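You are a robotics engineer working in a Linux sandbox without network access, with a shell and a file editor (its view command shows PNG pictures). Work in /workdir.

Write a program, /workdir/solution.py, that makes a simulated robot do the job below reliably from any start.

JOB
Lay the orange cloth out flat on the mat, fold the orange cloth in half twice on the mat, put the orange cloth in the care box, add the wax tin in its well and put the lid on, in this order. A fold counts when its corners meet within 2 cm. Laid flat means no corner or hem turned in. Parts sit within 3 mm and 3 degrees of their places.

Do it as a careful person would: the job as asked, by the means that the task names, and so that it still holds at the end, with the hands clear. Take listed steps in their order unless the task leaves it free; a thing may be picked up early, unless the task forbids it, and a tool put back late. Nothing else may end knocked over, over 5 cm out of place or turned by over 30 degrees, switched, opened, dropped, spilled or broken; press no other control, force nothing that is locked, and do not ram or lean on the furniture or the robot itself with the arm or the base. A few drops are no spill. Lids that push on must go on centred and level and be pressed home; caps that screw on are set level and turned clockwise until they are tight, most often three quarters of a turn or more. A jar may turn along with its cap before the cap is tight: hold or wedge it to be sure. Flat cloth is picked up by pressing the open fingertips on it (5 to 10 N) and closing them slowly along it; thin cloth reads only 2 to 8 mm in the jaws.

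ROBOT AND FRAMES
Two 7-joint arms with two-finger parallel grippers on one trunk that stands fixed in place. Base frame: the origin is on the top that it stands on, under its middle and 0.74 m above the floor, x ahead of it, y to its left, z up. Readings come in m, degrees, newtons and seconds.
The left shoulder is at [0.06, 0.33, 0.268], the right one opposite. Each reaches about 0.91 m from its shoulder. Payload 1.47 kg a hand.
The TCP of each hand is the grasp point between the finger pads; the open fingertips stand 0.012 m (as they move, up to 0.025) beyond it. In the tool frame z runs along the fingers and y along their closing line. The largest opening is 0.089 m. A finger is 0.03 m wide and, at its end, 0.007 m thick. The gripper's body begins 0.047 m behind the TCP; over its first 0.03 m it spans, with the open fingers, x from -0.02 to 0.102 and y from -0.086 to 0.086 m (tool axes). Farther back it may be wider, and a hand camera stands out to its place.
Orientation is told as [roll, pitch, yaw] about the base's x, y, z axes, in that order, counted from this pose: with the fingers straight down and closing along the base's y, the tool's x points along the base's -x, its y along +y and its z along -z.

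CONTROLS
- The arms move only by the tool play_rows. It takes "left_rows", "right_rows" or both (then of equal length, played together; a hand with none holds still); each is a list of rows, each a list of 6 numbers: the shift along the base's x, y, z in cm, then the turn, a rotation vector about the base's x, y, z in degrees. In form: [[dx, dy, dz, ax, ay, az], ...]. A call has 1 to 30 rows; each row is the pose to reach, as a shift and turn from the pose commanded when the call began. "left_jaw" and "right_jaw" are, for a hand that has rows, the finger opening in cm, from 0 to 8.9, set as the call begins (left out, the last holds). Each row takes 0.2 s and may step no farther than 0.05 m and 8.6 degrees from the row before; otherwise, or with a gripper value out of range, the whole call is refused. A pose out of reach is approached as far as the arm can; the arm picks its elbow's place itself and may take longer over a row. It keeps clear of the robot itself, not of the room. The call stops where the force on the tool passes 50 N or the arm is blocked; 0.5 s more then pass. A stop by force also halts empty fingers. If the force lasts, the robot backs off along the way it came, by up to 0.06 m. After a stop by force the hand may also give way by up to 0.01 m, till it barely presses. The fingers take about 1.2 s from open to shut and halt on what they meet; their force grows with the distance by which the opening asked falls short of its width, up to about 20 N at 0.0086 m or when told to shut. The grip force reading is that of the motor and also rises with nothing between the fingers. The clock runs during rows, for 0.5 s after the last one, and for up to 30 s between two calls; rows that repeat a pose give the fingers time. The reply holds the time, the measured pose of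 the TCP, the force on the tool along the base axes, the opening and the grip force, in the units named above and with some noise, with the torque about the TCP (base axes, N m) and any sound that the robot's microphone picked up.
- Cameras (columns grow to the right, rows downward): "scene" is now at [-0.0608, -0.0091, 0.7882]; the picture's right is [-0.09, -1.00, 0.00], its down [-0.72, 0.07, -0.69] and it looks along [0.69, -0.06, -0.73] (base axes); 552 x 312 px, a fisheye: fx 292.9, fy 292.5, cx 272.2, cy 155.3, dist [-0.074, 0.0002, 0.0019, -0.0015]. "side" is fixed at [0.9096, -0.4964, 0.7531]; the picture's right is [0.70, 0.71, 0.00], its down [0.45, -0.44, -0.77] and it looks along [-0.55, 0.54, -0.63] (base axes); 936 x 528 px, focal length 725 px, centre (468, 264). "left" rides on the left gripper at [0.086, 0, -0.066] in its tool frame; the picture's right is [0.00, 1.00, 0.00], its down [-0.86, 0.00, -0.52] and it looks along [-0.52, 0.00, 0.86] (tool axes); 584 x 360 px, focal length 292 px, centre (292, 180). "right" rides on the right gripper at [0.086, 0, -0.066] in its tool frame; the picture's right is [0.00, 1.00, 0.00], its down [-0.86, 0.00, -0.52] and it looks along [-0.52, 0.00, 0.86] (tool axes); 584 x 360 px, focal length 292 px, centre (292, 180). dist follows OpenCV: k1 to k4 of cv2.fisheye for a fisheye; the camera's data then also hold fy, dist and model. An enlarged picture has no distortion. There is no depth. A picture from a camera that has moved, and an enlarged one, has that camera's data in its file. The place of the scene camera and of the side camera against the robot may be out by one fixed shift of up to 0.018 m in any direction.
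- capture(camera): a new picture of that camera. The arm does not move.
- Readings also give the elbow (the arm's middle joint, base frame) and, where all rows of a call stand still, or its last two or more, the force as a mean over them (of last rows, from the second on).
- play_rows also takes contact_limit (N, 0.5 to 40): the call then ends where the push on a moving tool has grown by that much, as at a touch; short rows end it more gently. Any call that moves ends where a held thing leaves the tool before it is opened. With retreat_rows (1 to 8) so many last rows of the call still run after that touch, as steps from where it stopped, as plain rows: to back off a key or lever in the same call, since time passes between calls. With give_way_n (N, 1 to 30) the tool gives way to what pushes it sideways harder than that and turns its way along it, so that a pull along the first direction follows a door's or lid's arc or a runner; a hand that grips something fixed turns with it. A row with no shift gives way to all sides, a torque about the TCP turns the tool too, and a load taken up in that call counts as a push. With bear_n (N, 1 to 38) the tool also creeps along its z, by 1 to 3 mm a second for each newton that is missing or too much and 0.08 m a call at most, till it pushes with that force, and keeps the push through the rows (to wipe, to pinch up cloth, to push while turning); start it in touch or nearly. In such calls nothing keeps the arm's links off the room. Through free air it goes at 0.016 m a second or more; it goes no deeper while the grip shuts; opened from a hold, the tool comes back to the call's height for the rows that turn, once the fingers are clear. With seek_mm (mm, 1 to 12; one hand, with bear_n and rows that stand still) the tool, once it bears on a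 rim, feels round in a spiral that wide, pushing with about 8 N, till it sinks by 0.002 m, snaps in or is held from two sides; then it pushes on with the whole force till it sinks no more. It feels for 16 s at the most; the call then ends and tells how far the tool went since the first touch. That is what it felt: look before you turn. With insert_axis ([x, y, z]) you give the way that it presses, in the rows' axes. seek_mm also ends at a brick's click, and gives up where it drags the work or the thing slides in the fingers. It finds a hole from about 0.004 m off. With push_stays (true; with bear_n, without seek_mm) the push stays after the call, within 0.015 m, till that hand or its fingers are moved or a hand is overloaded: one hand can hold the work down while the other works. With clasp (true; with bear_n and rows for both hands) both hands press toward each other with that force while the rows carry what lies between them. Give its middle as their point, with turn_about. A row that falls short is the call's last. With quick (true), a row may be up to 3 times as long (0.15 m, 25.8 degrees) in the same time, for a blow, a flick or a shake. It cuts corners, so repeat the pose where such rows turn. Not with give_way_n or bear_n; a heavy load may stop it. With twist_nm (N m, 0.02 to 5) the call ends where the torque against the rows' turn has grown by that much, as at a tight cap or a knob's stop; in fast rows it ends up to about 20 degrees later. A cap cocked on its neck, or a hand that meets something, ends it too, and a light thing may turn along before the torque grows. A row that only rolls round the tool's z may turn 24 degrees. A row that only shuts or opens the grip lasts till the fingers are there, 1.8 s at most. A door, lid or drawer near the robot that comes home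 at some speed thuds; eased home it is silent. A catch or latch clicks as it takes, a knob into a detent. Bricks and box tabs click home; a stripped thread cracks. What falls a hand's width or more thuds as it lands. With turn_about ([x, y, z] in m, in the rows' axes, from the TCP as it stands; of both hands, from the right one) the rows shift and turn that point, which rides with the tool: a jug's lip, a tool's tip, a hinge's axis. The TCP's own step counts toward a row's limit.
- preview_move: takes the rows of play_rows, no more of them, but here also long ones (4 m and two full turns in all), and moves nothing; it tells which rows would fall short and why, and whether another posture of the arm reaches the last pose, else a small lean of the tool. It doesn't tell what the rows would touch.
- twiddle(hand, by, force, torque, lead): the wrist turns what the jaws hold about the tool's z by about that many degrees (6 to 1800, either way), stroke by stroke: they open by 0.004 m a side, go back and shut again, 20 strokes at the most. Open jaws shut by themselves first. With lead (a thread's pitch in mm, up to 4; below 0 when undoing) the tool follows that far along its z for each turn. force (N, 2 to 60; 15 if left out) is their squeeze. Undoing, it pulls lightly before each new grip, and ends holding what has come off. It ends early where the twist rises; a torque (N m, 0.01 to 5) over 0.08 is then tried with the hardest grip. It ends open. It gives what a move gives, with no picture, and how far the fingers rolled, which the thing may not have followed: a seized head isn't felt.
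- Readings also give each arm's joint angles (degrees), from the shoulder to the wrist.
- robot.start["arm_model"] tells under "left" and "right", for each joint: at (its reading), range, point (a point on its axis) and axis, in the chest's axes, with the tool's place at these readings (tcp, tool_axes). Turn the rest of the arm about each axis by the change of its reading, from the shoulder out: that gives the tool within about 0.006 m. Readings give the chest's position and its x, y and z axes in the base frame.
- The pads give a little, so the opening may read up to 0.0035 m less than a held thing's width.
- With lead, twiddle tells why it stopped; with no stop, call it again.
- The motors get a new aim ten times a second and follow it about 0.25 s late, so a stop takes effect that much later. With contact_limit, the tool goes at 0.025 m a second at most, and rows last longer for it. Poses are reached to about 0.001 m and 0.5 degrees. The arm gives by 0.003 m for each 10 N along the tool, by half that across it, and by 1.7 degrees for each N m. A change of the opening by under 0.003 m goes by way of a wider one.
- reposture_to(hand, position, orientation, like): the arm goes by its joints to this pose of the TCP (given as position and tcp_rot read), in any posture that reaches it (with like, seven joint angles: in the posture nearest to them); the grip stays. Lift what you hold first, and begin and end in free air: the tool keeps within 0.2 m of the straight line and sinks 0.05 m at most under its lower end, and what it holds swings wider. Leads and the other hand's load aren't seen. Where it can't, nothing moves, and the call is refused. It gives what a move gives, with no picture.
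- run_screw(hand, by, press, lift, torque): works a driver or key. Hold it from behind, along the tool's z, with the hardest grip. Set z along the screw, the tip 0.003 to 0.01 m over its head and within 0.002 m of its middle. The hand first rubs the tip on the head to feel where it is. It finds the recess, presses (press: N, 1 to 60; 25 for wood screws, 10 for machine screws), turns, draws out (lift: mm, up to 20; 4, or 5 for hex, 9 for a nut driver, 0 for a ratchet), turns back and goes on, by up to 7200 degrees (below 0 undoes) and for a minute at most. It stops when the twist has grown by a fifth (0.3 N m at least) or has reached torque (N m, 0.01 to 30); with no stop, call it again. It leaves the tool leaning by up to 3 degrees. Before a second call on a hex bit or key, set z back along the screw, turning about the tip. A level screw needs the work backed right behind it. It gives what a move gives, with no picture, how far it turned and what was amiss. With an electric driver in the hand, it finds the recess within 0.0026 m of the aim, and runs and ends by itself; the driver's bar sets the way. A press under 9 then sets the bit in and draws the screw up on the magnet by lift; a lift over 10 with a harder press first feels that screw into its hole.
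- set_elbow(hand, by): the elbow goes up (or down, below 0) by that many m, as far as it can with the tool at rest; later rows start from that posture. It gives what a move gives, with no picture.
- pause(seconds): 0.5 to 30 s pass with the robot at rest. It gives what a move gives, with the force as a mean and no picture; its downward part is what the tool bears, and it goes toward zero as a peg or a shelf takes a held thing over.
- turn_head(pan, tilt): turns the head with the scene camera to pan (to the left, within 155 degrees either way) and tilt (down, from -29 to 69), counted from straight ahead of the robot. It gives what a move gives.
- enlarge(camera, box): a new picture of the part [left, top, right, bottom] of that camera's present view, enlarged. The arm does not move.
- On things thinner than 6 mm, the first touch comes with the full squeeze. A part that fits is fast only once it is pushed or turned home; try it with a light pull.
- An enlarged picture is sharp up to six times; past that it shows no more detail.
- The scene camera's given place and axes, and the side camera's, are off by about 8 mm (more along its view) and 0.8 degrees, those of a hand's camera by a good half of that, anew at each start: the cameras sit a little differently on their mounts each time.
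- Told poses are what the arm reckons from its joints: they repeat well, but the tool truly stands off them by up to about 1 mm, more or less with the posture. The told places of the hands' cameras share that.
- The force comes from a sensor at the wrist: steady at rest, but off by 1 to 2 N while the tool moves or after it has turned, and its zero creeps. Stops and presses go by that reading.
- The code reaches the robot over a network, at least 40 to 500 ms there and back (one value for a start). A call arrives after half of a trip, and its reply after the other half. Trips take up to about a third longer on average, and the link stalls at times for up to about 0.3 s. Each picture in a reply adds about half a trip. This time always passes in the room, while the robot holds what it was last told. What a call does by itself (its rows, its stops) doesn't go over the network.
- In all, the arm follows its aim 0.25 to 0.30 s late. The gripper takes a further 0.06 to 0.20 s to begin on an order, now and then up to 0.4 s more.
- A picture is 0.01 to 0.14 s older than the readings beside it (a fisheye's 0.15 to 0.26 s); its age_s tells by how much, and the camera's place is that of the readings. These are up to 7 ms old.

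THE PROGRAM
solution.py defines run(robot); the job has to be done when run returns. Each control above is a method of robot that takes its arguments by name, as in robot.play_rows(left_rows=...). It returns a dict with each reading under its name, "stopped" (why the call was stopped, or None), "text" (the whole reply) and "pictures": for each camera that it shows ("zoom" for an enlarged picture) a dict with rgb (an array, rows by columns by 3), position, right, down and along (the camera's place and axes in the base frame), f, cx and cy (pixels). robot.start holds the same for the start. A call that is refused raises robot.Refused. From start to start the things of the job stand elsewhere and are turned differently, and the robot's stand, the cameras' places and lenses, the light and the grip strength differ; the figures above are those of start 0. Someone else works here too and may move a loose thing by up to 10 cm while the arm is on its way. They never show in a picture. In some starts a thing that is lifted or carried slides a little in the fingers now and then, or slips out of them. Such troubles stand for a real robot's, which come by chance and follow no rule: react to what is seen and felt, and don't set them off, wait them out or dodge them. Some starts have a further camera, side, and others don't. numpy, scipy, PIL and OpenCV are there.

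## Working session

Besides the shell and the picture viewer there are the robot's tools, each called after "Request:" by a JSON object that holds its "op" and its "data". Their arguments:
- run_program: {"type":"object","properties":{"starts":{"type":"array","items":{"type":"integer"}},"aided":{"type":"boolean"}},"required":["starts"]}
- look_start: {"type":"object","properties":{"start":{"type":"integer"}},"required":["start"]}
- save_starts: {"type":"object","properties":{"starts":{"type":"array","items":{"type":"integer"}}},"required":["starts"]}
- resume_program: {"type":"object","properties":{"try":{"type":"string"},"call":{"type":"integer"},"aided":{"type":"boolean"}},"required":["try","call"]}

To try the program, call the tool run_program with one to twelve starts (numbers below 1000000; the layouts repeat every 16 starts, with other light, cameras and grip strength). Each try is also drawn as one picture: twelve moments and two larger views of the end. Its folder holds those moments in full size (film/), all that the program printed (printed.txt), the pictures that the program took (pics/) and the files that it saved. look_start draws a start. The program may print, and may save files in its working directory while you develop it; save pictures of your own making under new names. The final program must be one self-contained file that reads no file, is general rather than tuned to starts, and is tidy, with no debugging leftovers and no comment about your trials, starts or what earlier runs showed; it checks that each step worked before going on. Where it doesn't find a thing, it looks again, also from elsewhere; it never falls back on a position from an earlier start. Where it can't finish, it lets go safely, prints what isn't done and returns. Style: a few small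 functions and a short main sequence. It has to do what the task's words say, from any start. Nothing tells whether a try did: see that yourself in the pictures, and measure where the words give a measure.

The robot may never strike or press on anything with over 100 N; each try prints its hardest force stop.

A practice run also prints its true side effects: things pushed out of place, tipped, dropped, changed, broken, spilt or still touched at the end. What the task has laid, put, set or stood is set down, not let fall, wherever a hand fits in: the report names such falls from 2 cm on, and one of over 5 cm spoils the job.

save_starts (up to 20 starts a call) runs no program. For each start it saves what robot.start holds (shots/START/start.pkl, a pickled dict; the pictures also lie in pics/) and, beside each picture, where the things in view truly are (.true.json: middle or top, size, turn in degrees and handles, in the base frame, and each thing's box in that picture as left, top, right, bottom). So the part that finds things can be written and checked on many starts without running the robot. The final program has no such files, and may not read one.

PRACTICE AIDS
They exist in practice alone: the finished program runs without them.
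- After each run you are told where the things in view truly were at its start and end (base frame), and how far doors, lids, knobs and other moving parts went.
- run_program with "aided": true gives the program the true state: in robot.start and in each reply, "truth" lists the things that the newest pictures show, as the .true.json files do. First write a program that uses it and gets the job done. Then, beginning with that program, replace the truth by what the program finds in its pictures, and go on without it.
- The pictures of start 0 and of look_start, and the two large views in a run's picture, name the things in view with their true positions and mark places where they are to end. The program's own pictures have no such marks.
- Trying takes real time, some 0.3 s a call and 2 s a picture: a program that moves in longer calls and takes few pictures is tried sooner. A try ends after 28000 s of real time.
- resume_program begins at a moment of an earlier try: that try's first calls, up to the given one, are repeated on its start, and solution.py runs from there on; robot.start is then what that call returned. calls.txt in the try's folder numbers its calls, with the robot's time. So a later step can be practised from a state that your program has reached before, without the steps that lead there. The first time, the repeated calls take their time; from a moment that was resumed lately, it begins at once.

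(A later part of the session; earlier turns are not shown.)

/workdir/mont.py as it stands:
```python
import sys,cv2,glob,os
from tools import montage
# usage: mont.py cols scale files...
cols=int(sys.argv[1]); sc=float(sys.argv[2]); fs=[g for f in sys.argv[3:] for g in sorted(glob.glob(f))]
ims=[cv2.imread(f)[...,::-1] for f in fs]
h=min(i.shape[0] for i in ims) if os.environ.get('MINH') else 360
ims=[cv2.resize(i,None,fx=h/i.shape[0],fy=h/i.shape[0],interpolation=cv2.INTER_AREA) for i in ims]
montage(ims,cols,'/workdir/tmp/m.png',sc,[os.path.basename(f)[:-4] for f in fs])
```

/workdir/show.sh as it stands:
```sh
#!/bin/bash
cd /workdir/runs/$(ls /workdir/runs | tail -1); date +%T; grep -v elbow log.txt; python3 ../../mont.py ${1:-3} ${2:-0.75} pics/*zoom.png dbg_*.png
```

```bash
cd /workdir && ./show.sh 4 0.7 | cut -c1-170
```

```text
18:32:07
   gaps FOLD2 [[295, 211, 4], [290, 203, 12], [293, 208, 7], [297, 211, 6]] [12, 5, 3, 8, 12, 5] 0.28 0.021
   pinned [0.4188 0.1376 0.0044] F[-0.5, 1.6, 6.8] o=0.0588 t 339.7 # 7
   arched [0.4083 0.1369 0.005 ] F[2.5, 0.2, 6.4] o=0.0336 t 347.1 # 13
   scooped [0.392  0.1375 0.0108] F[1.7, 0.8, 2.9] o=0.0088 t 352.9 # 20
   gaps scooped [[295, 211, 4], [280, 187, 10], [280, 200, 5], [289, 207, 4]] [29, 19, 7, 14, 23, 11] 0.22 0.038
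   hang [0.3897 0.1371 0.1889] F[0.1, 0.4, 0.0] o=0.0080 t 356.5 # 23
   gaps hang [[388, 194, 64], [367, 178, 75], [372, 198, 72], [388, 200, 72]] [29, 18, 10, 21, 31, 16] 0.08 0.216
```

View /workdir/tmp/m.png

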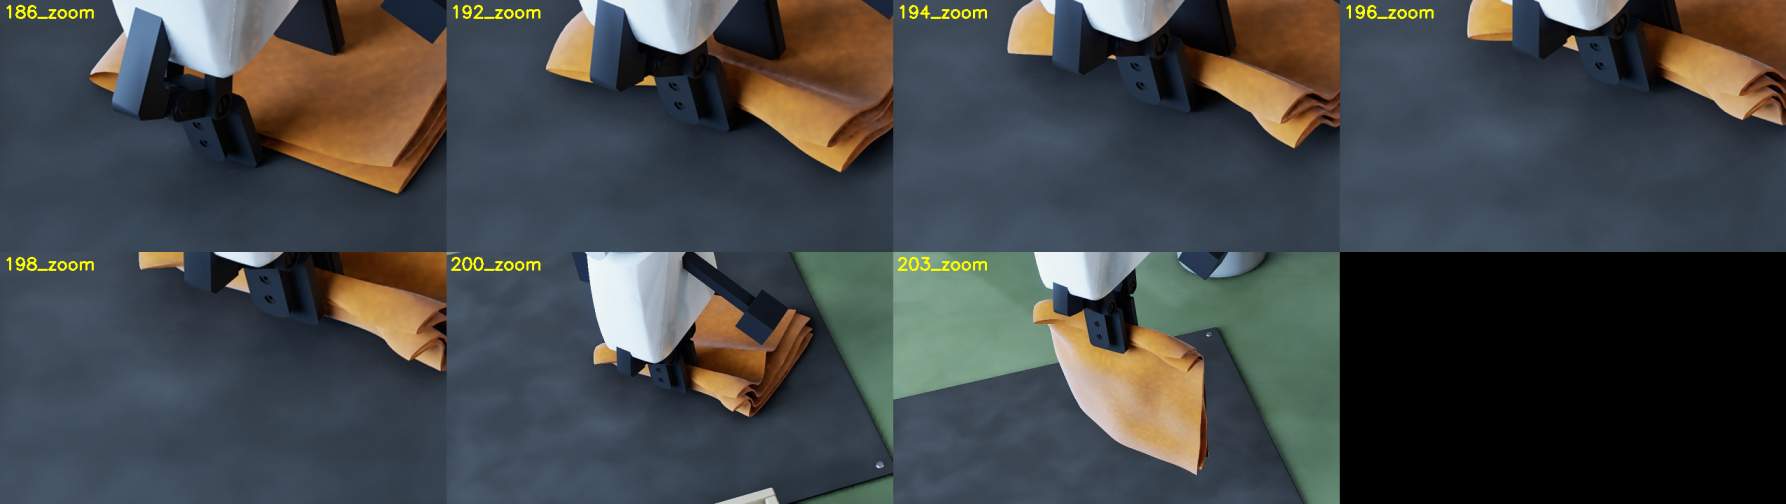

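```bash
cd /workdir; cat mkd.sh; wc -l fin/*; cat fin/e_fold.py
```

```text
./mk.sh fin/a_head.py fin/b_vision.py fin/c_motion.py fin/d_find.py fin/e_cloth.py fin/e_fold.py fin/f_parts.py fin/g_main.py fin/z_debug.py src/q.py "$@"
   71 fin/a_head.py
  216 fin/b_vision.py
  197 fin/c_motion.py
  113 fin/d_find.py
  366 fin/e_cloth.py
  120 fin/e_fold.py
  193 fin/f_parts.py
   52 fin/g_main.py
   77 fin/z_debug.py
 1405 total
# ---------------------------------------------------------------- folding and packing the cloth

def middles(cloth, line):
    """The middles of the two opposite sides that follow each other along a heading."""
    corners = cloth.quad()
    halves = (corners + np.roll(corners, 1, 0)) / 2
    ahead = np.argmax((halves - np.roll(halves, 2, 0)) @ way(line))
    return halves[ahead - 2], halves[ahead]


def see_folded(rig, near, long_side):
    """The cloth from above, checked to be a neat rectangle half as wide as when open."""
    cloth = see_cloth(rig, near)
    dbg(rig, cloth, {}, 0, 'FOLDED', .2); gaps(rig, 'FOLD%d' % (1 if long_side > .2 else 2)) #D
    corners = cloth.quad()
    excess = np.sort(norm(corners - np.roll(corners, 1, 0))) - np.repeat([SIDE / 2, long_side], 2)
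    if excess.min() < -.014 or excess.max() > .016 or norm(corners[:, None] - cloth.outline).min(1).max() > .02:
        raise Trouble('a fold did not come out neatly')
    return cloth


def folding_spot(mat, box):
    """Where on the mat the half-folded cloth lies well for both hands, away from the box."""
    room = mat.half - .005 - abs(mat.axes()) @ [.08, .15]
    return mat.point(np.clip([-mat.local(box.xy)[0], mat.local([.37, .12])[1]], -room, room))


def fold_once(rig, cloth, mat, spot):
    """Lifts the cloth by its middle line, so that the halves hang together, and lays it down forward."""
    right, left = middles(cloth, mat.yaw)
    line = heading(left - right)
    places = {'left': left - .016 * way(line), 'right': right + .016 * way(line)}
    if not pinch(rig, {hand: (xy, pitched(hand, xy, line)) for hand, xy in places.items()}):
        raise Trouble('the cloth was not caught for the first fold')
    hold = Hold(rig, HANDS)
    top, spin = spot - [.14, 0], wrap(90 - hold.line)
    hold.go([(hold.middle, .06, 0, LEVEL), (hold.middle, .16, 0, LEVEL), (top, .17, spin, LEVEL)], .03)
    if has_cloth(rig, HANDS):
        hold.tighten(top, .17, spin, hold.span + .02)
        hold.span += .004
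    st(rig, 'hang') #D
    hold.lay(spot + [.06, 0], 0, spin, ((.195, .135, -5), (.13, .1, -15), (.06, .05, -25), (0, .016, -30)))
    hold.release(.02, 0, .035)
    return see_folded(rig, spot, SIDE)


def scoop(rig, edge, inward, facing, pin, roll, rise, lead):
    """One finger pins the cloth while the other pushes its edge into an arch, so that every layer is gripped."""
    opening, along = pin + .004, way(inward)
    touch_down(rig, {'left': (edge + (pin - opening / 2) * along, leaning(roll, inward) @ hand_down(facing))}, opening, 7)
    st(rig, 'pinned', ['left']); peek(rig, at(edge, .01), .05) #D
    step = (opening - .035) / round((opening - .035) / .006)
    while opening > .036:
        opening -= step
        slide(rig, ['left'], step / 2 * along, 7, jaw=opening)
    st(rig, 'arched', ['left']); peek(rig, at(edge, .01), .05) #D
    position, axes = rig.pose('left')
    for narrower, up in ((.026, rise), (.014, .002), (0, 0)):
        position, opening = position + at(lead * (opening - narrower) / 2 * along, up), narrower
        if rig.move({'left': [(position, axes)] * 2}, .006, jaw=opening):
            rig.move({'left': [(position, axes)] * 2}, .006, jaw=opening)
        peek(rig, at(edge, .01), .05) #D
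    st(rig, 'scooped', ['left']); gaps(rig, 'scooped'); peek(rig, rig.tip('left'), .1) #D
    if not has_cloth(rig, ['left']):
        raise Trouble('the edge of the cloth was not caught')
    return Hold(rig, ['left'], upright=True)


def smooth(rig, xy, toward, facing, opening, length):
    """Strokes the top layer toward its hem, ending at a place."""
    axes, ahead = hand_down(facing), way(toward)
    path = [tip_pose(at(xy - (length + back) * ahead, z), axes, opening) for back, z in ((.035, .08), (.03, .026), (0, .016))]
    rig.travel({'left': path[0]}, opening)
    rig.move({'left': path[1:]}, .02)
    press(rig, ['left'], 4)
    slide(rig, ['left'], length * ahead, 3, 3 + int(length / .008))
    rig.shift(['left'], .08 * UP)


def fold_again(rig, cloth):
    """Carries one end of the half-folded cloth over to the other."""
    start, goal = middles(cloth, 90)
    toward, middle = heading(goal - start), (start + goal) / 2
    corner = goal - .03 * way(toward) + .055 * way(toward + 90)
    touch_down(rig, {'left': (corner, hand_down(toward - 90))}, .01, 4)
    slide(rig, ['left'], Q['pre'] * way(toward + 12), 4, 4)
    rig.shift(['left'], .06 * UP)
    gaps(rig, 'shifted'); peek(rig, at(middle, 0), .12) #D
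    hold = scoop(rig, start, toward, toward - 90, .054, 1.8, .008, 1.4)
    arc = ((-.085, .035, 0), (-.047, .075, 0), (0, .09, -10), (.042, .075, -20), (Q['end'] - .02, .04, -30), (Q['end'], .02, -35))
    hold.go([(middle + ahead * way(toward) + .02 * max(ahead, 0) * way(toward + 90), z, 0, leaning(roll, toward))
             for ahead, z, roll in arc], .025)
    hold.release(.035, toward, .04)
    gaps(rig, 'released'); peek(rig, at(goal - .07 * way(toward), 0), .1) #D
    smooth(rig, goal - Q['stop'] * way(toward) + Q['aside'] * way(toward + 90), toward, toward, WIDE, Q['stroke'])
    gaps(rig, 'stroked'); peek(rig, at(goal - .07 * way(toward), 0), .1) #D
    return see_folded(rig, (middle + goal) / 2, SIDE / 2)


def pack(rig, cloth, box):
    """Takes the cloth by its first fold and trails it in over the box's far rim."""
    find(rig, box)
    hems, fold = middles(cloth, 0)
    inward, bay = heading(hems - fold), box.point(BAY)
    hold = scoop(rig, fold + Q['pside'] * way(inward - 90), inward, inward - 90, Q['pin'], Q['roll'], Q['prise'], Q['plead'])
    spin, end = wrap(box.yaw - inward), box.point(BAY - [Q['pend'], Q['pside']])
    hold.go([(hold.middle, z, 0, LEVEL) for z in (.04, .19)], .035)
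    st(rig, 'hang', ['left']); gaps(rig, 'hang'); peek(rig, rig.tip('left') - .04 * UP, .1) #D
    hold.lay(end, box.yaw + 180, spin, ((.168, .19, 0), (.168, .16, 0), (.118, .12, 0), (.068, .09, 0), (.023, .065, 0), (.003, .04, 0), (0, Q['pz'], 0)))
    if not has_cloth(rig, ['left']):
        raise Trouble('the cloth slipped out')
    gaps(rig, 'down'); peek(rig, at(bay, .03)) #D
    let_go(rig, ['left'], .05)
    gaps(rig, 'laid'); peek(rig, at(bay, .03)) #D
    packed = Cloth(rig.look('left', bay, .4), bay, .015, .2)
    dbg(rig, packed, {}, 0, 'PACKED', .2); gaps(rig, 'PACKED'); log('   bay', abs(box.local(packed.outline) - BAY).max(0)) #D
    if not .2 < packed.share < .29 or (abs(box.local(packed.outline) - BAY) > BAY_HALF + .006).any():
        raise Trouble('the cloth does not lie neatly in the box')
```

```bash
cd /workdir; cat fin/a_head.py fin/c_motion.py fin/g_main.py
```

```text
"""Lay the cloth flat, fold it twice, pack it and the wax tin into the care box, put the lid on."""
from collections import namedtuple
from contextlib import suppress
from itertools import chain, permutations, product

import cv2
import numpy as np
from scipy.ndimage import gaussian_filter1d, minimum_filter1d
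from scipy.optimize import least_squares
from scipy.spatial.transform import Rotation

HANDS = ('left', 'right')
SHOULDER = {'left': np.array([.06, .33]), 'right': np.array([.06, -.33])}
SHOULDER_Z = .268
FINGERS_DOWN = np.diag([-1., 1., -1.])
CAMERA_IN_TOOL = np.array([.086, 0., -.066])
UP, LEVEL = np.array([0., 0., 1.]), np.eye(3)


class Trouble(Exception):
    """A step that could not be done."""


# ---------------------------------------------------------------- geometry

def wrap(degrees):
    return (degrees + 180) % 360 - 180


def way(degrees):
    """Unit vector in the table's plane."""
    return np.array([np.cos(np.radians(degrees)), np.sin(np.radians(degrees))])


def heading(v):
    return np.degrees(np.arctan2(v[1], v[0]))


def norm(v):
    return np.linalg.norm(v, axis=-1)


def unit(v):
    return v / norm(v)[..., None]


def cross(a, b):
    return a[..., 0] * b[..., 1] - a[..., 1] * b[..., 0]


def at(xy, z):
    """Points of the table's plane, raised to a height."""
    xy = np.asarray(xy, float)[..., :2]
    return np.concatenate([xy, np.broadcast_to(z, xy.shape[:-1])[..., None]], -1)


def turn(rotvec):
    return Rotation.from_rotvec(rotvec).as_matrix()


def leaning(degrees, toward):
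    """The turn that swings hanging fingers toward a heading."""
    return turn(np.radians(degrees) * at(way(toward - 90), 0))


def hand_down(facing, lean=0, toward=None):
    """Tool axes with the fingers down and the camera's side facing a heading."""
    upright = turn(np.radians(facing + 180) * UP) @ FINGERS_DOWN
    return leaning(lean, facing if toward is None else toward) @ upright


# ---------------------------------------------------------------- moving

WIDE = .089
STILL = [0.] * 6


def finger_reach(opening):
    """How far the fingertips stand beyond the TCP."""
    return .025 - .013 * (opening / WIDE) ** 3


def tip_pose(tip, axes, opening=0):
    return tip - axes[:, 2] * finger_reach(opening), axes


def bearing(hand, point):
    return heading(np.asarray(point)[:2] - SHOULDER[hand])


def stretch(hand, position, axes):
    """Distance from the shoulder to the wrist for a pose of the tool."""
    arm = position - .247 * axes[:, 2] - at(SHOULDER[hand], SHOULDER_Z)
    return norm(arm - .076 * unit(arm - axes[:, 2] * (arm @ axes[:, 2])))


def leaned(hand, tip, axes, toward=None, most=50):
    """Tool axes, leaning toward or away from a heading no more than the reach to a point demands, or None."""
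    for lean in sorted(range(-most, most + 1), key=abs):
        tilted = leaning(lean, bearing(hand, tip) if toward is None else toward) @ axes
        if .17 < stretch(hand, tip_pose(tip, tilted)[0], tilted) < .625:
            return tilted
    return None


def split(axes):
    """Tool axes as the camera side's heading and a rotation vector of lean."""
    normal = np.cross(-UP, axes[:, 2])
    lean = normal * np.arctan2(norm(normal), -axes[2, 2]) / max(norm(normal), 1e-9)
    return heading((turn(-lean) @ axes)[:, 0]), lean


def swing(before, after):
    return Rotation.from_matrix(after @ before.T).as_rotvec()


def rows_needed(before, after, step):
    return max(norm(after[0] - before[0]) / step, np.degrees(norm(swing(before[1], after[1]))) / 8)


class Rig:
    """The robot's controls in terms of poses: (TCP position, tool axes)."""

    def __init__(self, robot):
        self.robot, self.state = robot, robot.start
        self.cameras = {hand: Camera() for hand in HANDS}

    def position(self, hand):
        return np.array(self.state[hand + '_position'], float)

    def axes(self, hand):
        return Rotation.from_euler('xyz', self.state[hand + '_tcp_rot'], degrees=True).as_matrix() @ FINGERS_DOWN

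    def pose(self, hand):
        return self.position(hand), self.axes(hand)

    def opening(self, hand):
        return self.state[hand + '_opening']

    def force(self, hand):
        return np.array(self.state[hand + '_contact_force'], float)

    def tip(self, hand):
        return self.position(hand) + self.axes(hand)[:, 2] * finger_reach(self.opening(hand))

    def command(self, rows, jaw=None, **options):
        """One call of play_rows; returns why it stopped, or an empty text."""
        for hand in rows:
            options[hand + '_rows'] = np.round(rows[hand], 3).tolist()
            if jaw is not None:
                options[hand + '_jaw'] = round(100 * jaw, 2)
        self.state = self.robot.play_rows(**options)
        return self.state['stopped'] or ''

    def hold(self, hands, rows, jaw=None, **options):
        return self.command({hand: [STILL] * rows for hand in hands}, jaw, **options)

    def follow(self, paths, jaw=None, **options):
        """Plays a list of poses for each hand."""
        base = {hand: self.pose(hand) for hand in paths}
        while any(paths.values()):
            stop = self.command({hand: [[*100 * (position - base[hand][0]), *np.degrees(swing(base[hand][1], axes))]
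                                        for position, axes in path[:30]] for hand, path in paths.items()},
                                jaw, **options)
            if not stop:
                done, base = 30, {hand: path[:30][-1] for hand, path in paths.items()}
            elif 'left the tool' in stop and all(self.opening(hand) > .012 for hand in paths):
                base = {hand: self.pose(hand) for hand in paths}
                done = np.argmin(sum(np.array([rows_needed(base[hand], pose, .04) for pose in path])
                                     for hand, path in paths.items()))
            else:
                return stop
            paths = {hand: path[done:] for hand, path in paths.items()}
        return ''

    def move(self, waypoints, step=.04, jaw=None, **options):
        """Goes straight through each hand's waypoints, the hands keeping time with each other."""
        paths = {hand: [self.pose(hand)] for hand in waypoints}
        for poses in zip(*waypoints.values()):
            legs = {hand: (paths[hand][-1], pose) for hand, pose in zip(waypoints, poses)}
            count = int(max(rows_needed(*leg, step) for leg in legs.values())) + 1
            for hand, ((start, before), (end, after)) in legs.items():
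                paths[hand] += [(start + share * (end - start), turn(share * swing(before, after)) @ before)
                                for share in np.arange(1, count + 1) / count]
        return self.follow({hand: path[1:] for hand, path in paths.items()}, jaw, **options)

    def shift(self, hands, *offsets, **options):
        """Moves the hands by offsets from where they are now."""
        return self.move({hand: [(self.position(hand) + offset, self.axes(hand)) for offset in offsets]
                          for hand in hands}, **options)

    def arc(self, hand, position, axes):
        """The way to a pose, clear of the shoulder and with the wrist's turn in range, as a function of 0 to 1."""
        ends = np.array([np.r_[point, wrap(facing - bearing(hand, point)), lean] for point, (facing, lean) in
                         ((self.position(hand), split(self.axes(hand))), (position, split(axes)))])
        wrist = self.state[hand + '_joint angles'][6] * (1 if hand == 'left' else -1)
        ends[0, 3] = wrist + wrap(ends[0, 3] - wrist)
        nearest = min(.27, *norm(ends[:, :2] - SHOULDER[hand]))

        def pose(share):
            x, y, z, twist, *lean = ends[0] + share * (ends[1] - ends[0])
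            side, radius = bearing(hand, [x, y]), max(nearest, norm([x, y] - SHOULDER[hand]))
            return at(SHOULDER[hand] + radius * way(side), z), turn(lean) @ hand_down(side + twist)
        return pose

    def travel(self, goals, jaw=None, step=.048):
        """Takes each hand through free air to its goal and checks that it arrived."""
        arcs = {hand: self.arc(hand, *goal) for hand, goal in goals.items()}
        count = int(max(20 * rows_needed(arc(k / 20), arc((k + 1) / 20), step)
                        for arc in arcs.values() for k in range(20))) + 1
        stop = self.follow({hand: [arc((k + 1) / count) for k in range(count)] for hand, arc in arcs.items()}, jaw)
        self.expect(goals, stop)
        for hand in goals:
            self.raise_elbow(hand)

    def raise_elbow(self, hand):
        """Brings an elbow that has strayed sideways back over its arm."""
        elbow = np.array(self.state[hand + '_elbow'][:2]) - SHOULDER[hand]
        if abs(cross(way(bearing(hand, self.position(hand) - .25 * self.axes(hand)[:, 2])), elbow)) > .07:
            with suppress(self.robot.Refused):
                self.state = self.robot.set_elbow(hand=hand, by=.15)

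    def expect(self, goals, stop=''):
        for hand, goal in goals.items():
            if rows_needed(self.pose(hand), goal, .015) > 1:
                raise Trouble(f'the {hand} hand did not get to its place {stop}')

    def view(self, hand):
        return View(self.robot.capture(camera=hand)['pictures'][hand], self.cameras[hand])

    def zoom(self, hand, view, point, half):
        """An enlarged view of what lies within half of a point."""
        pixels = half * view.focal / norm(point - view.place())
        middle, reach = view.project(point), np.array([1.62, 1.]) * pixels
        box = np.clip([middle - reach, middle + reach], 0, view.rgb.shape[1::-1])
        reply = self.robot.enlarge(camera=hand, box=box.astype(int).ravel().tolist())
        return View(reply['pictures']['zoom'], self.cameras[hand])

    def look(self, hand, xy, height, twist=0, lean=24):
        """A view from above a point, or from as near to that as the arm comfortably gets."""
        side = bearing(hand, xy)
        axes = hand_down(side + twist, lean)
        for radius in sorted(np.arange(.25, .75, .01), key=lambda r: abs(r - norm(xy - SHOULDER[hand]))):
            position = at(SHOULDER[hand] + radius * way(side), height) - axes @ CAMERA_IN_TOOL
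            if .2 < stretch(hand, position, axes) < .6:
                break
        self.travel({hand: (position, axes)}, WIDE)
        return self.view(hand)


def let_go(rig, hands, opening, rise=.1):
    rig.hold(hands, 2, jaw=opening)
    rig.shift(hands, .02 * UP, rise * UP, step=.035)


def slide(rig, hands, offset, force, rows=3, jaw=None):
    """Moves the fingertips along the surface that they press on, by one offset or by one for each hand."""
    return rig.command({hand: [[*100 * whole * (k + 1) / rows, 0, 0, 0, 0] for k in range(rows)]
                        for hand, whole in zip(hands, np.broadcast_to(offset, (len(hands), 2)))}, jaw, bear_n=force)


def press(rig, hands, force):
    for _ in range(4):
        rig.hold(hands, 2, bear_n=force)
        if all(rig.force(hand)[2] > .55 * force for hand in hands):
            return


# ---------------------------------------------------------------- the job

def make_safe(rig):
    """Sets down whatever the hands hold, lets go and takes them out of the way."""
    with suppress(Trouble, rig.robot.Refused):
        for hand in HANDS:
            if rig.opening(hand) > .001 and rig.state[hand + '_gripper_force'] > 4:
                rig.shift([hand], min(0, .02 - rig.tip(hand)[2]) * UP, step=.02, contact_limit=4)
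                rig.hold([hand], 3, jaw=min(rig.opening(hand) + .025, WIDE))
        rig.move({hand: [(at(rig.position(hand), max(rig.position(hand)[2], .2)), rig.axes(hand))] for hand in HANDS})
        rig.hold(HANDS, 1, jaw=WIDE)
        for hand in sorted(HANDS, key=lambda hand: -rig.position(hand)[2]):
            park(rig, hand)


def persist(rig, tries, step, *things):
    """Does a step, and begins it afresh as often as allowed when it goes wrong."""
    for left in reversed(range(tries)):
        try:
            return step(rig, *things)
        except (Trouble, rig.robot.Refused) as trouble:
            log('TROUBLE', step.__name__, rig.state['clock'], trouble) #D
            make_safe(rig)
            if not left:
                raise Trouble(str(trouble)) from trouble


def stow_cloth(rig, mat, box, chance, moves):
    """Lays the cloth flat, folds it twice and packs it."""
    flat = lay_flat(rig, mat, box, chance, moves)
    half = fold_once(rig, flat, mat, folding_spot(mat, box))
    pack(rig, fold_again(rig, half), box)


def run(robot):
    robot = Spy(robot) #D
    rig, (mat, box, lid, tin) = Rig(robot), make_things()
    to_do = ['cloth laid flat, folded and packed', 'wax tin in its well', 'lid on']
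    try:
        persist(rig, 2, survey, mat, box, [lid, tin])
        log('mat', mat.pose.tolist(), rig.cameras['left'].mount.tolist(), rig.cameras['left'].greens[0].tolist(), 'box', box.pose.tolist(), 'lid', lid.pose.tolist(), 'tin', tin.pose.tolist()) #D
        steps = ((10, stow_cloth, mat, box, np.random.default_rng(0), iter(range(MOVES))),
                 (8, put_tin, tin, box, lid, mat), (10, put_lid, lid, box, mat))
        for step in steps:
            try: persist(rig, *step); log('DONE', step[1].__name__, rig.state['clock']) #D
            except Exception as e: import traceback; log('FAILED', step[1].__name__, traceback.format_exc()[-900:]); make_safe(rig) #D
            continue #D
            persist(rig, *step)
            to_do.pop(0)
        make_safe(rig)
    except Trouble as trouble:
        print(f'Stopped, because {trouble}. Not done: {"; ".join(to_do)}.')
```

```bash
cd /workdir; cat fin/e_cloth.py
```

```text
# ---------------------------------------------------------------- seeing the cloth

SIDE = .295
Tip = namedtuple('Tip', 'xy angle inward')


def orange(view):
    """Which pixels show the cloth."""
    red, blue = view.tint[..., 0], view.tint[..., 1]
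    strong = (red > .6) & (red - blue > 1)
    redness = view.rgb[..., 0].astype(np.float32) - view.rgb[..., 1] * np.exp(view.camera.balance(view.rgb)[0] + .15)
    level = np.percentile(redness[strong], 60) if strong.any() else 255
    return (np.clip(redness / level, 0, 1) * (red > .4) * (red - blue > .5)).astype(np.float32)


class Cloth:
    """The cloth's outline from above, in counter-clockwise steps of 2 mm."""

    def __init__(self, view, near, z=.005, half=.36):
        self.view, self.grid = view, Map(near, half, .001, z)
        mask = (self.grid.draw(view, orange(view)) > .45).astype(np.uint8)
        mask = cv2.morphologyEx(mask, cv2.MORPH_CLOSE, np.ones((7, 7), np.uint8))
        core = np.argwhere(cv2.erode(mask, np.ones((35, 35), np.uint8)))[::50, ::-1].astype(float)
        contours = [contour for contour in cv2.findContours(mask, cv2.RETR_EXTERNAL, cv2.CHAIN_APPROX_NONE)[0]
                    if any(cv2.pointPolygonTest(contour, point, False) > 0 for point in core)]
        contour = max(contours, key=cv2.contourArea, default=np.zeros((1, 1, 2), np.int32))
        self.share = cv2.contourArea(contour) * (self.grid.cell / SIDE) ** 2
        if self.share > .05:
            self.mask = cv2.drawContours(np.zeros_like(mask), [contour], -1, 1, -1).astype(np.float32)
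            self.middle = self.grid.xy(np.argwhere(self.mask).mean(0)[::-1])
            ring = self.grid.xy(gaussian_filter1d(contour[::-1, 0].astype(float), 1.5, axis=0, mode='wrap'))
            length = np.cumsum(norm(ring - np.roll(ring, 1, 0)))
            self.outline = np.array([np.interp(np.arange(0, length[-1], .002), length, v) for v in ring.T]).T

    def covers(self, xy):
        return sample(self.mask, self.grid.pixel(xy) + .5)

    def tips(self):
        """The points of the outline that stick out."""
        def angles(steps):
            back, ahead = (np.roll(self.outline, k, 0) - self.outline for k in (steps, -steps))
            return np.degrees(np.arctan2(cross(ahead, back), (ahead * back).sum(1))) % 360

        def inward(xy):
            around = way(np.arange(0, 360, 6)).T * np.array([.02, .035, .05])[:, None, None]
            return heading((around * self.covers(xy + around)[..., None]).sum((0, 1)))
        angle = (angles(8) + angles(20)) / 2
        sharpest = (angle < 145) & (angle <= minimum_filter1d(angle, 25, mode='wrap'))
        return [Tip(xy, degrees, inward(xy)) for xy, degrees in zip(self.outline[sharpest], angle[sharpest])]

    def quad(self):
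        """The corners of four straight lines fitted to the outline."""
        corners = cv2.boxPoints(cv2.minAreaRect(self.outline.astype(np.float32)))
        for _ in range(2):
            starts, ways = corners, unit(np.roll(corners, -1, 0) - corners)
            side = abs(cross(ways, self.outline[:, None] - starts)).argmin(1)
            if np.bincount(side, minlength=4).min() < 5:
                break
            lines = np.array([cv2.fitLine(self.outline[side == k].astype(np.float32), cv2.DIST_L1, 0, 1e-4, 1e-4)[:, 0]
                              for k in range(4)])
            ways, starts, before = lines[:, :2], lines[:, 2:], np.roll(lines, 1, 0)
            corners = starts + ways * (cross(before[:, 2:] - starts, before[:, :2]) / cross(ways, before[:, :2]))[:, None]
        return corners

    def is_flat(self, least):
        """Whether it shows at least that share of its area, four full sides and four corners."""
        corners = self.quad()
        gaps = norm(corners[:, None] - self.outline).min(1)
        return self.share > least and norm(corners - np.roll(corners, 1, 0)).min() > least * SIDE and gaps.max() < .01


def spot_cloth(views):
    """Where the views show most of the cloth's colour."""
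    grid = Map(*WORK_AREA, .005, .01)
    amount = cv2.GaussianBlur(sum(grid.draw(view, orange(view)) for view in views), (0, 0), 8)
    return grid.xy(np.unravel_index(amount.argmax(), amount.shape)[::-1])


def see_cloth(rig, near):
    """The cloth from straight above; the table is searched if it is not near the given place."""
    searches = wide_searches(rig)
    for _ in range(5):
        cloth = Cloth(look_at(rig, near, .54), near)
        if cloth.share <= .05:
            near = spot_cloth(next(searches, [cloth.view]))
        elif norm(cloth.middle - near) > .13:
            near = cloth.middle
        else:
            return cloth
    raise Trouble('the cloth was not found')


# ---------------------------------------------------------------- handling the cloth

CLOTH_TOP, TABLE_EDGE = .0045, .21
BAY, BAY_HALF, BOX_FLOOR = np.array([0, -.029]), np.array([.0975, .0935]), .005
SIGNS = {'left': 1, 'right': -1}


def work_spot(mat):
    """The place on the mat, near its middle, where both hands work with ease."""
    away = mat.xy - SHOULDER['left']
    return mat.xy + np.clip(max(0, .4 - norm(away)) * unit(away), -.035, .035)


def pitched(hand, xy, facing):
    """Tool axes that put both fingertips on the table, or None."""
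    return leaned(hand, at(xy, CLOTH_TOP), hand_down(facing), facing, 32)


def touch_down(rig, grips, opening, force):
    """Presses the open fingertips on the cloth; grips gives each hand's place and tool axes."""
    def poses(gap, apart=np.zeros(2)):
        return {hand: tip_pose(at(xy + SIGNS[hand] * apart, CLOTH_TOP + gap + .015 * abs(axes[2, 0])), axes, opening)
                for hand, (xy, axes) in grips.items()}
    between = grips['left'][0] - grips['right'][0] if len(grips) > 1 else np.ones(2)
    rig.travel(poses(.09, unit(between) * np.clip(.25 - norm(between), 0, .1) / 2), opening)
    rig.move({hand: [pose] for hand, pose in poses(.04).items()}, .03)
    rig.move({hand: [pose] for hand, pose in poses(.002).items()}, .01, contact_limit=9)
    if max(rig.tip(hand)[2] for hand in grips) > .03:
        rig.shift(grips, .1 * UP)
        raise Trouble('something is in the way of the fingers')
    press(rig, grips, force)


def has_cloth(rig, hands):
    return all(.001 < rig.opening(hand) < .025 for hand in hands)


def pinch(rig, grips, opening=.06):
    """Gathers cloth between the fingers; tells whether every hand has some."""
    touch_down(rig, grips, opening, 9)
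    if rig.hold(grips, 4, jaw=0, bear_n=9):
        rig.hold(grips, 4, jaw=0)
    st(rig, 'pinch', grips) #D
    if has_cloth(rig, grips):
        return True
    let_go(rig, grips, opening)
    return False


class Hold:
    """One or two hands that hold the cloth and carry it as one."""

    def __init__(self, rig, hands, upright=False):
        self.rig, self.hands = rig, list(hands)
        self.middle = np.mean([rig.tip(hand)[:2] for hand in hands], 0)
        self.line = heading(rig.tip('left') - rig.tip('right'))
        self.axes = {hand: hand_down(split(rig.axes(hand))[0]) if upright else rig.axes(hand) for hand in hands}
        self.span = self.spacing()

    def spacing(self):
        return norm(self.rig.tip('left') - self.rig.tip('right')) * (len(self.hands) - 1)

    def go(self, keys, step=.035, **options):
        """Each key is a place, a height, a turn about the vertical and a further tilt as a matrix."""
        waypoints = {hand: [] for hand in self.hands}
        for (xy, z, spin, tilt), hand in product(keys, self.hands):
            tip = at(xy + SIGNS[hand] * self.span / 2 * way(self.line + spin), z)
            axes = leaned(hand, tip, tilt @ turn(np.radians(spin) * UP) @ self.axes[hand])
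            if axes is None:
                raise Trouble(f'the {hand} hand cannot reach that far with the cloth')
            waypoints[hand].append(tip_pose(tip, axes))
        stop = self.rig.move(waypoints, step, **options)
        if stop and 'left the tool' not in stop and not options:
            raise Trouble(f'the cloth could not be carried: {stop}')

    def lift(self, xy, z, spin):
        self.go([(self.middle + share * (xy - self.middle), height * z, share * spin, LEVEL)
                 for share, height in ((0, .15), (.2, .55), (.5, .85), (.75, 1), (1, 1))], .045)

    def tighten(self, xy, z, spin, most):
        """Draws the hands apart until the cloth between them is taut."""
        self.span = most
        self.go([(xy, z, spin, LEVEL)], .005, contact_limit=1.5)
        self.span = self.spacing() - .005

    def lay(self, end, toward, spin, profile):
        """Lays the hanging cloth down; the profile gives the way left to go, the height and the roll."""
        self.go([(end - left * way(toward), z, spin, leaning(roll, toward)) for left, z, roll in profile])

    def release(self, opening, toward, reach):
        """Opens the fingers and draws them off forward, which tips the gathered edge over."""
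        self.rig.hold(self.hands, 2, jaw=opening)
        self.rig.shift(self.hands, at(reach * way(toward), .012), at(reach * way(toward), .1), step=.025)


# ---------------------------------------------------------------- laying the cloth flat

# For each kind of spread: how far before the mat's middle it ends, the stroke's length, its first and last height.
STROKES = {'diagonal': (.15, .23, .21, .014), 'side': (.16, .25, .245, .014), 'hem': (.235, .305, .27, .004)}


def pinch_place(cloth, tip, facing, deeper):
    """The place nearest to a tip where both fingertips stand on cloth; a narrow tip is taken astride."""
    feet = np.array(list(product((-.013, 0, .013), (-.035, -.03, .03, .035)))) @ np.array([way(facing), way(facing + 90)])
    places = Map(tip.xy, .056, .002, 0).points[..., :2].reshape(-1, 2)
    distance = np.where(cloth.covers(places[:, None] + feet).min(1) > .5, norm(places - tip.xy), 1)
    return deeper * way(tip.inward) + (places[distance.argmin()] if distance.min() < .056 else tip.xy + .035 * way(tip.inward))


def grip_choices(cloth, mat, hand, tip, line, deeper, spin=0):
    """Pinches at a tip that close about square to a line and allow a later turn, as (cost, place, tool axes)."""
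    choices = []
    for facing in line + np.add.outer((0, 180), (-45, -30, -15, 0, 15, 30, 45)).ravel():
        xy = pinch_place(cloth, tip, facing, deeper)
        axes, twist = pitched(hand, xy, facing), wrap(facing - bearing(hand, xy))
        later = twist + spin + wrap(bearing(hand, xy) - bearing(hand, work_spot(mat)))
        if axes is not None and max(abs(twist), abs(later)) < 145 and mat.local(xy)[1] > .03 - TABLE_EDGE:
            choices.append((3 * np.sin(np.radians(facing - line)) ** 2 + abs(axes[2, 0]), xy, axes))
    return sorted(choices, key=lambda choice: choice[0])


def pair_grips(cloth, mat, right, left, deeper):
    """The cost and the grips for two tips, with room for the hands and arms beside each other."""
    along = unit(left.xy - right.xy)
    if min(norm(np.linspace(SHOULDER[hand], near.xy, 20) - far.xy).min()
           for hand, near, far in (('left', left, right), ('right', right, left))) < .14:
        return np.inf, None

    def room(axes, inward):
        return max(.06, .12 * max(axes[:2, 0] @ inward, 0) + .086 * abs(axes[:2, 1] @ inward)) - .07 * axes[:2, 2] @ inward

    choices = [grip_choices(cloth, mat, hand, tip, heading(along), deeper, wrap(mat.yaw - heading(along)))
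               for hand, tip in zip(HANDS, (left, right))]
    return min(((a[0] + b[0], {'left': a[1:], 'right': b[1:]}) for a, b in product(*choices)
                if norm(a[1] - b[1]) > .015 + room(a[2], -along) + room(b[2], along)),
               key=lambda plan: plan[0], default=(np.inf, None))


def draw_out(rig, mat, hand, inward):
    """Drags the cloth, which leaves the hand toward inward, out over the mat; a corner ends up trailing."""
    park(rig, other(hand))
    toward = (mat.yaw + 90) / 2
    end = work_spot(mat) + .15 * way(toward)
    start = at(end - .5 * way(toward), .4)
    sides = bearing(hand, start), bearing(hand, end)
    slack = 142 - abs(sides[1] - sides[0]) / 2
    twist = np.clip(wrap(split(rig.axes(hand))[0] + toward + 180 - inward - np.mean(sides)), -slack, slack)
    rig.shift([hand], max(.01, .22 - rig.tip(hand)[2]) * UP)
    if has_cloth(rig, [hand]):
        rig.travel({hand: tip_pose(start, leaned(hand, start, hand_down(np.mean(sides) + twist)))})
        Hold(rig, [hand], upright=True).lay(end, toward, 0, ((.44, .32, 0), (.32, .23, 0), (.18, .14, 0), (.07, .065, 0), (0, .012, 0)))
    if not has_cloth(rig, [hand]):
        return 'lost', []
    let_go(rig, [hand], .04)
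    return 'trail', [end]


def trail(rig, cloth, mat, handled, deeper, chance):
    """Picks the cloth up by the tip that is likeliest a corner, and drags it out."""
    def cost(tip):
        return tip.angle / 40 - norm(tip.xy - np.mean(handled or [cloth.middle], 0)) / .05 + chance.normal(0, .3)
    for tip, hand in product(sorted(cloth.tips(), key=cost), ('right', 'left')):
        choices = grip_choices(cloth, mat, hand, tip, tip.inward, deeper)
        if choices and norm(tip.xy - SHOULDER[hand]) < .7 and abs(bearing(hand, tip.xy) + 10 * SIGNS[hand]) < 82:
            dbg(rig, cloth, {hand: choices[0][1:]}, .06, 'trail') #D
            park(rig, other(hand))
            return draw_out(rig, mat, hand, tip.inward) if pinch(rig, {hand: choices[0][1:]}) else ('lost', [])
    raise Trouble('the cloth is out of reach')


def spread(rig, mat, grips, kind):
    """Hangs the cloth between both hands and lays it toward the table's edge, a hem even over that edge."""
    if not pinch(rig, grips):
        return 'lost', []
    hold, toward = Hold(rig, HANDS, upright=True), mat.yaw - 90
    lane = mat.local(work_spot(mat))[0] * (1 if kind == 'hem' else 2)
    top, spin = mat.point([lane, STROKES[kind][1] - STROKES[kind][0]]), wrap(mat.yaw - hold.line)
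    hold.span -= .004
    hold.lift(top, .31, spin)
    span0 = hold.span #D
    if has_cloth(rig, HANDS):
        hold.tighten(top, .31, spin, .37)
        log('   span %.3f %.3f' % (span0, hold.span)); st(rig, 'taut'); hung(rig) #D
    holding = [hand for hand in HANDS if has_cloth(rig, [hand])]
    if len(holding) < 2:
        return draw_out(rig, mat, holding[0], mat.yaw + 90 + 90 * SIGNS[holding[0]]) if holding else ('lost', [])
    if kind == 'hem' and not .21 < hold.span < .29:
        kind = 'side'
    reach, length, high, low = STROKES[kind]
    hold.lay(mat.point([lane, -reach]), toward, spin, [(share * length, max(low, height * high), 0) for share, height in
                                                       ((1, 1), (.8, .83), (.5, .55), (.25, .28), (.07, .1), (0, 0))])
    handled = [rig.tip(hand)[:2] for hand in HANDS]
    if kind == 'hem':
        hold.release(.03, toward, .045)
    else:
        let_go(rig, HANDS, .045)
    return kind, handled


def pair_plans(cloth, mat, last, handled, deeper, chance):
    """Ways to take the cloth by two tips that may be corners, as (cost, grips, kind of spread)."""
    for right, left in permutations(cloth.tips(), 2):
        along, angles = left.xy - right.xy, np.array([right.angle, left.angle])
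        length, offsets = norm(along), cross(unit(along), cloth.outline - right.xy)
        stale = np.array([any(norm(tip.xy - place) < .1 for place in handled) for tip in (right, left)])
        doubt = (np.maximum(angles - 108, 0) / (20 + 30 * stale)).sum() + (0, .5, 2)[stale.sum()] + chance.normal(0, .15)
        cost = doubt + max(.27 - length, 2 * (length - .31), 0) / .05 + min(offsets.max(), -offsets.min()) / .03
        kind = 'hem' if cloth.share > .6 and offsets.mean() < 0 else 'side'
        if last == 'trail':
            cost, kind = min((cost + 1, kind), (doubt + max(.34 - length, 0) / .035, 'diagonal'))
        if length > .17 and cost < 3 and abs(wrap(heading(along) - (mat.yaw + 90) / 2)) < 88:
            strain, grips = pair_grips(cloth, mat, right, left, deeper)
            yield cost + strain / 2 + abs(wrap(heading(along) - mat.yaw)) / 120, grips, kind


def draw_in(rig, cloth, mat):
    """Slides the cloth squarely on to the mat by its near hem, if that hem lies flat."""
    corners = cloth.quad()
    right, left = sorted(corners[np.argsort(mat.local(corners)[:, 1])[2:]], key=lambda corner: mat.local(corner)[0])
    gaps = norm(np.array([right, left])[:, None] - cloth.outline).min(1)
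    if norm(left - right) < .965 * SIDE or gaps.max() > .009 or cloth.share < .6:
        return False
    along, front = unit(left - right), way(mat.yaw - 90)
    line = mat.yaw if cloth.share < .9 else heading(along)
    hem = mat.xy + np.clip(2 * (work_spot(mat) - mat.xy), -.024, .024) - (SIDE / 2 + .004) * way(line - 90)
    offsets = hem + np.outer((1, -1), (SIDE / 2 + .003) * way(line)) - [left, right]
    places = {'left': left - .062 * along + .04 * front, 'right': right + .062 * along + .04 * front}
    grips = {hand: (xy, leaned(hand, at(xy + offset - .04 * front, 0), hand_down(mat.yaw - 90), mat.yaw - 90))
             for (hand, xy), offset in zip(places.items(), offsets)}
    dbg(rig, cloth, grips, .07, 'draw') #D
    touch_down(rig, grips, .07, 7)
    slide(rig, HANDS, offsets, 7, 15)
    rig.shift(HANDS, .1 * UP)
    return True


def take_out(rig, cloth, mat, box):
    """Takes the cloth out of the box again."""
    places = box.point(BAY + Map(np.zeros(2), .045, .005, 0).points[..., :2].reshape(-1, 2))
    xy = places[np.argmin(norm(places - cloth.middle) - cloth.covers(places[None])[0])]
    park(rig, 'right')
    if pinch(rig, {'left': (xy, hand_down(box.yaw - 90))}):
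        return draw_out(rig, mat, 'left', box.yaw)
    return 'lost', []


def lay_flat(rig, mat, box, chance, moves):
    """Works on the cloth until it lies flat on the mat."""
    last, handled, misses, draws, hems = '', [], 0, 0, 0
    near = spot_cloth(sweep(rig, 'left'))
    for _ in moves:
        cloth = see_cloth(rig, near)
        flat, reach = cloth.is_flat(max(.98 - .01 * draws, .945)), mat.local(cloth.outline)
        if flat and abs(reach).max() < mat.half[0] + .002:
            dbg(rig, cloth, {}, 0, 'FLAT') #D
            return cloth
        near, deeper = work_spot(mat), .01 * (misses % 3)
        if last != 'redraw' and (flat or reach[:, 1].min() < .01 - TABLE_EDGE) and draw_in(rig, cloth, mat):
            last, handled, draws, hems = 'redraw' if last == 'draw' else 'draw', [], draws + 1, 0
            continue
        cost, *plan = min(pair_plans(cloth, mat, last, handled, deeper, chance), key=lambda plan: plan[0], default=[np.inf])
        if box.distance(cloth.middle) == 0:
            dbg(rig, cloth, {}, 0, 'out') #D
            move = take_out(rig, cloth, mat, box)
        elif cost < {'trail': 1.8, 'diagonal': 3.2}.get(last, 2.6) and norm(cloth.middle - near) < .2 and hems < 3:
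            dbg(rig, cloth, plan[0], .06, '%s %.1f' % (plan[1], cost)) #D
            move = spread(rig, mat, *plan)
        else:
            move = trail(rig, cloth, mat, handled, deeper, chance)
        last, handled, misses = (last, handled, misses + 1) if move[0] == 'lost' else (*move, 0)
        hems = (hems + (move[0] == 'hem')) * (move[0] != 'trail')
    raise Trouble('the cloth did not come to lie flat')
```

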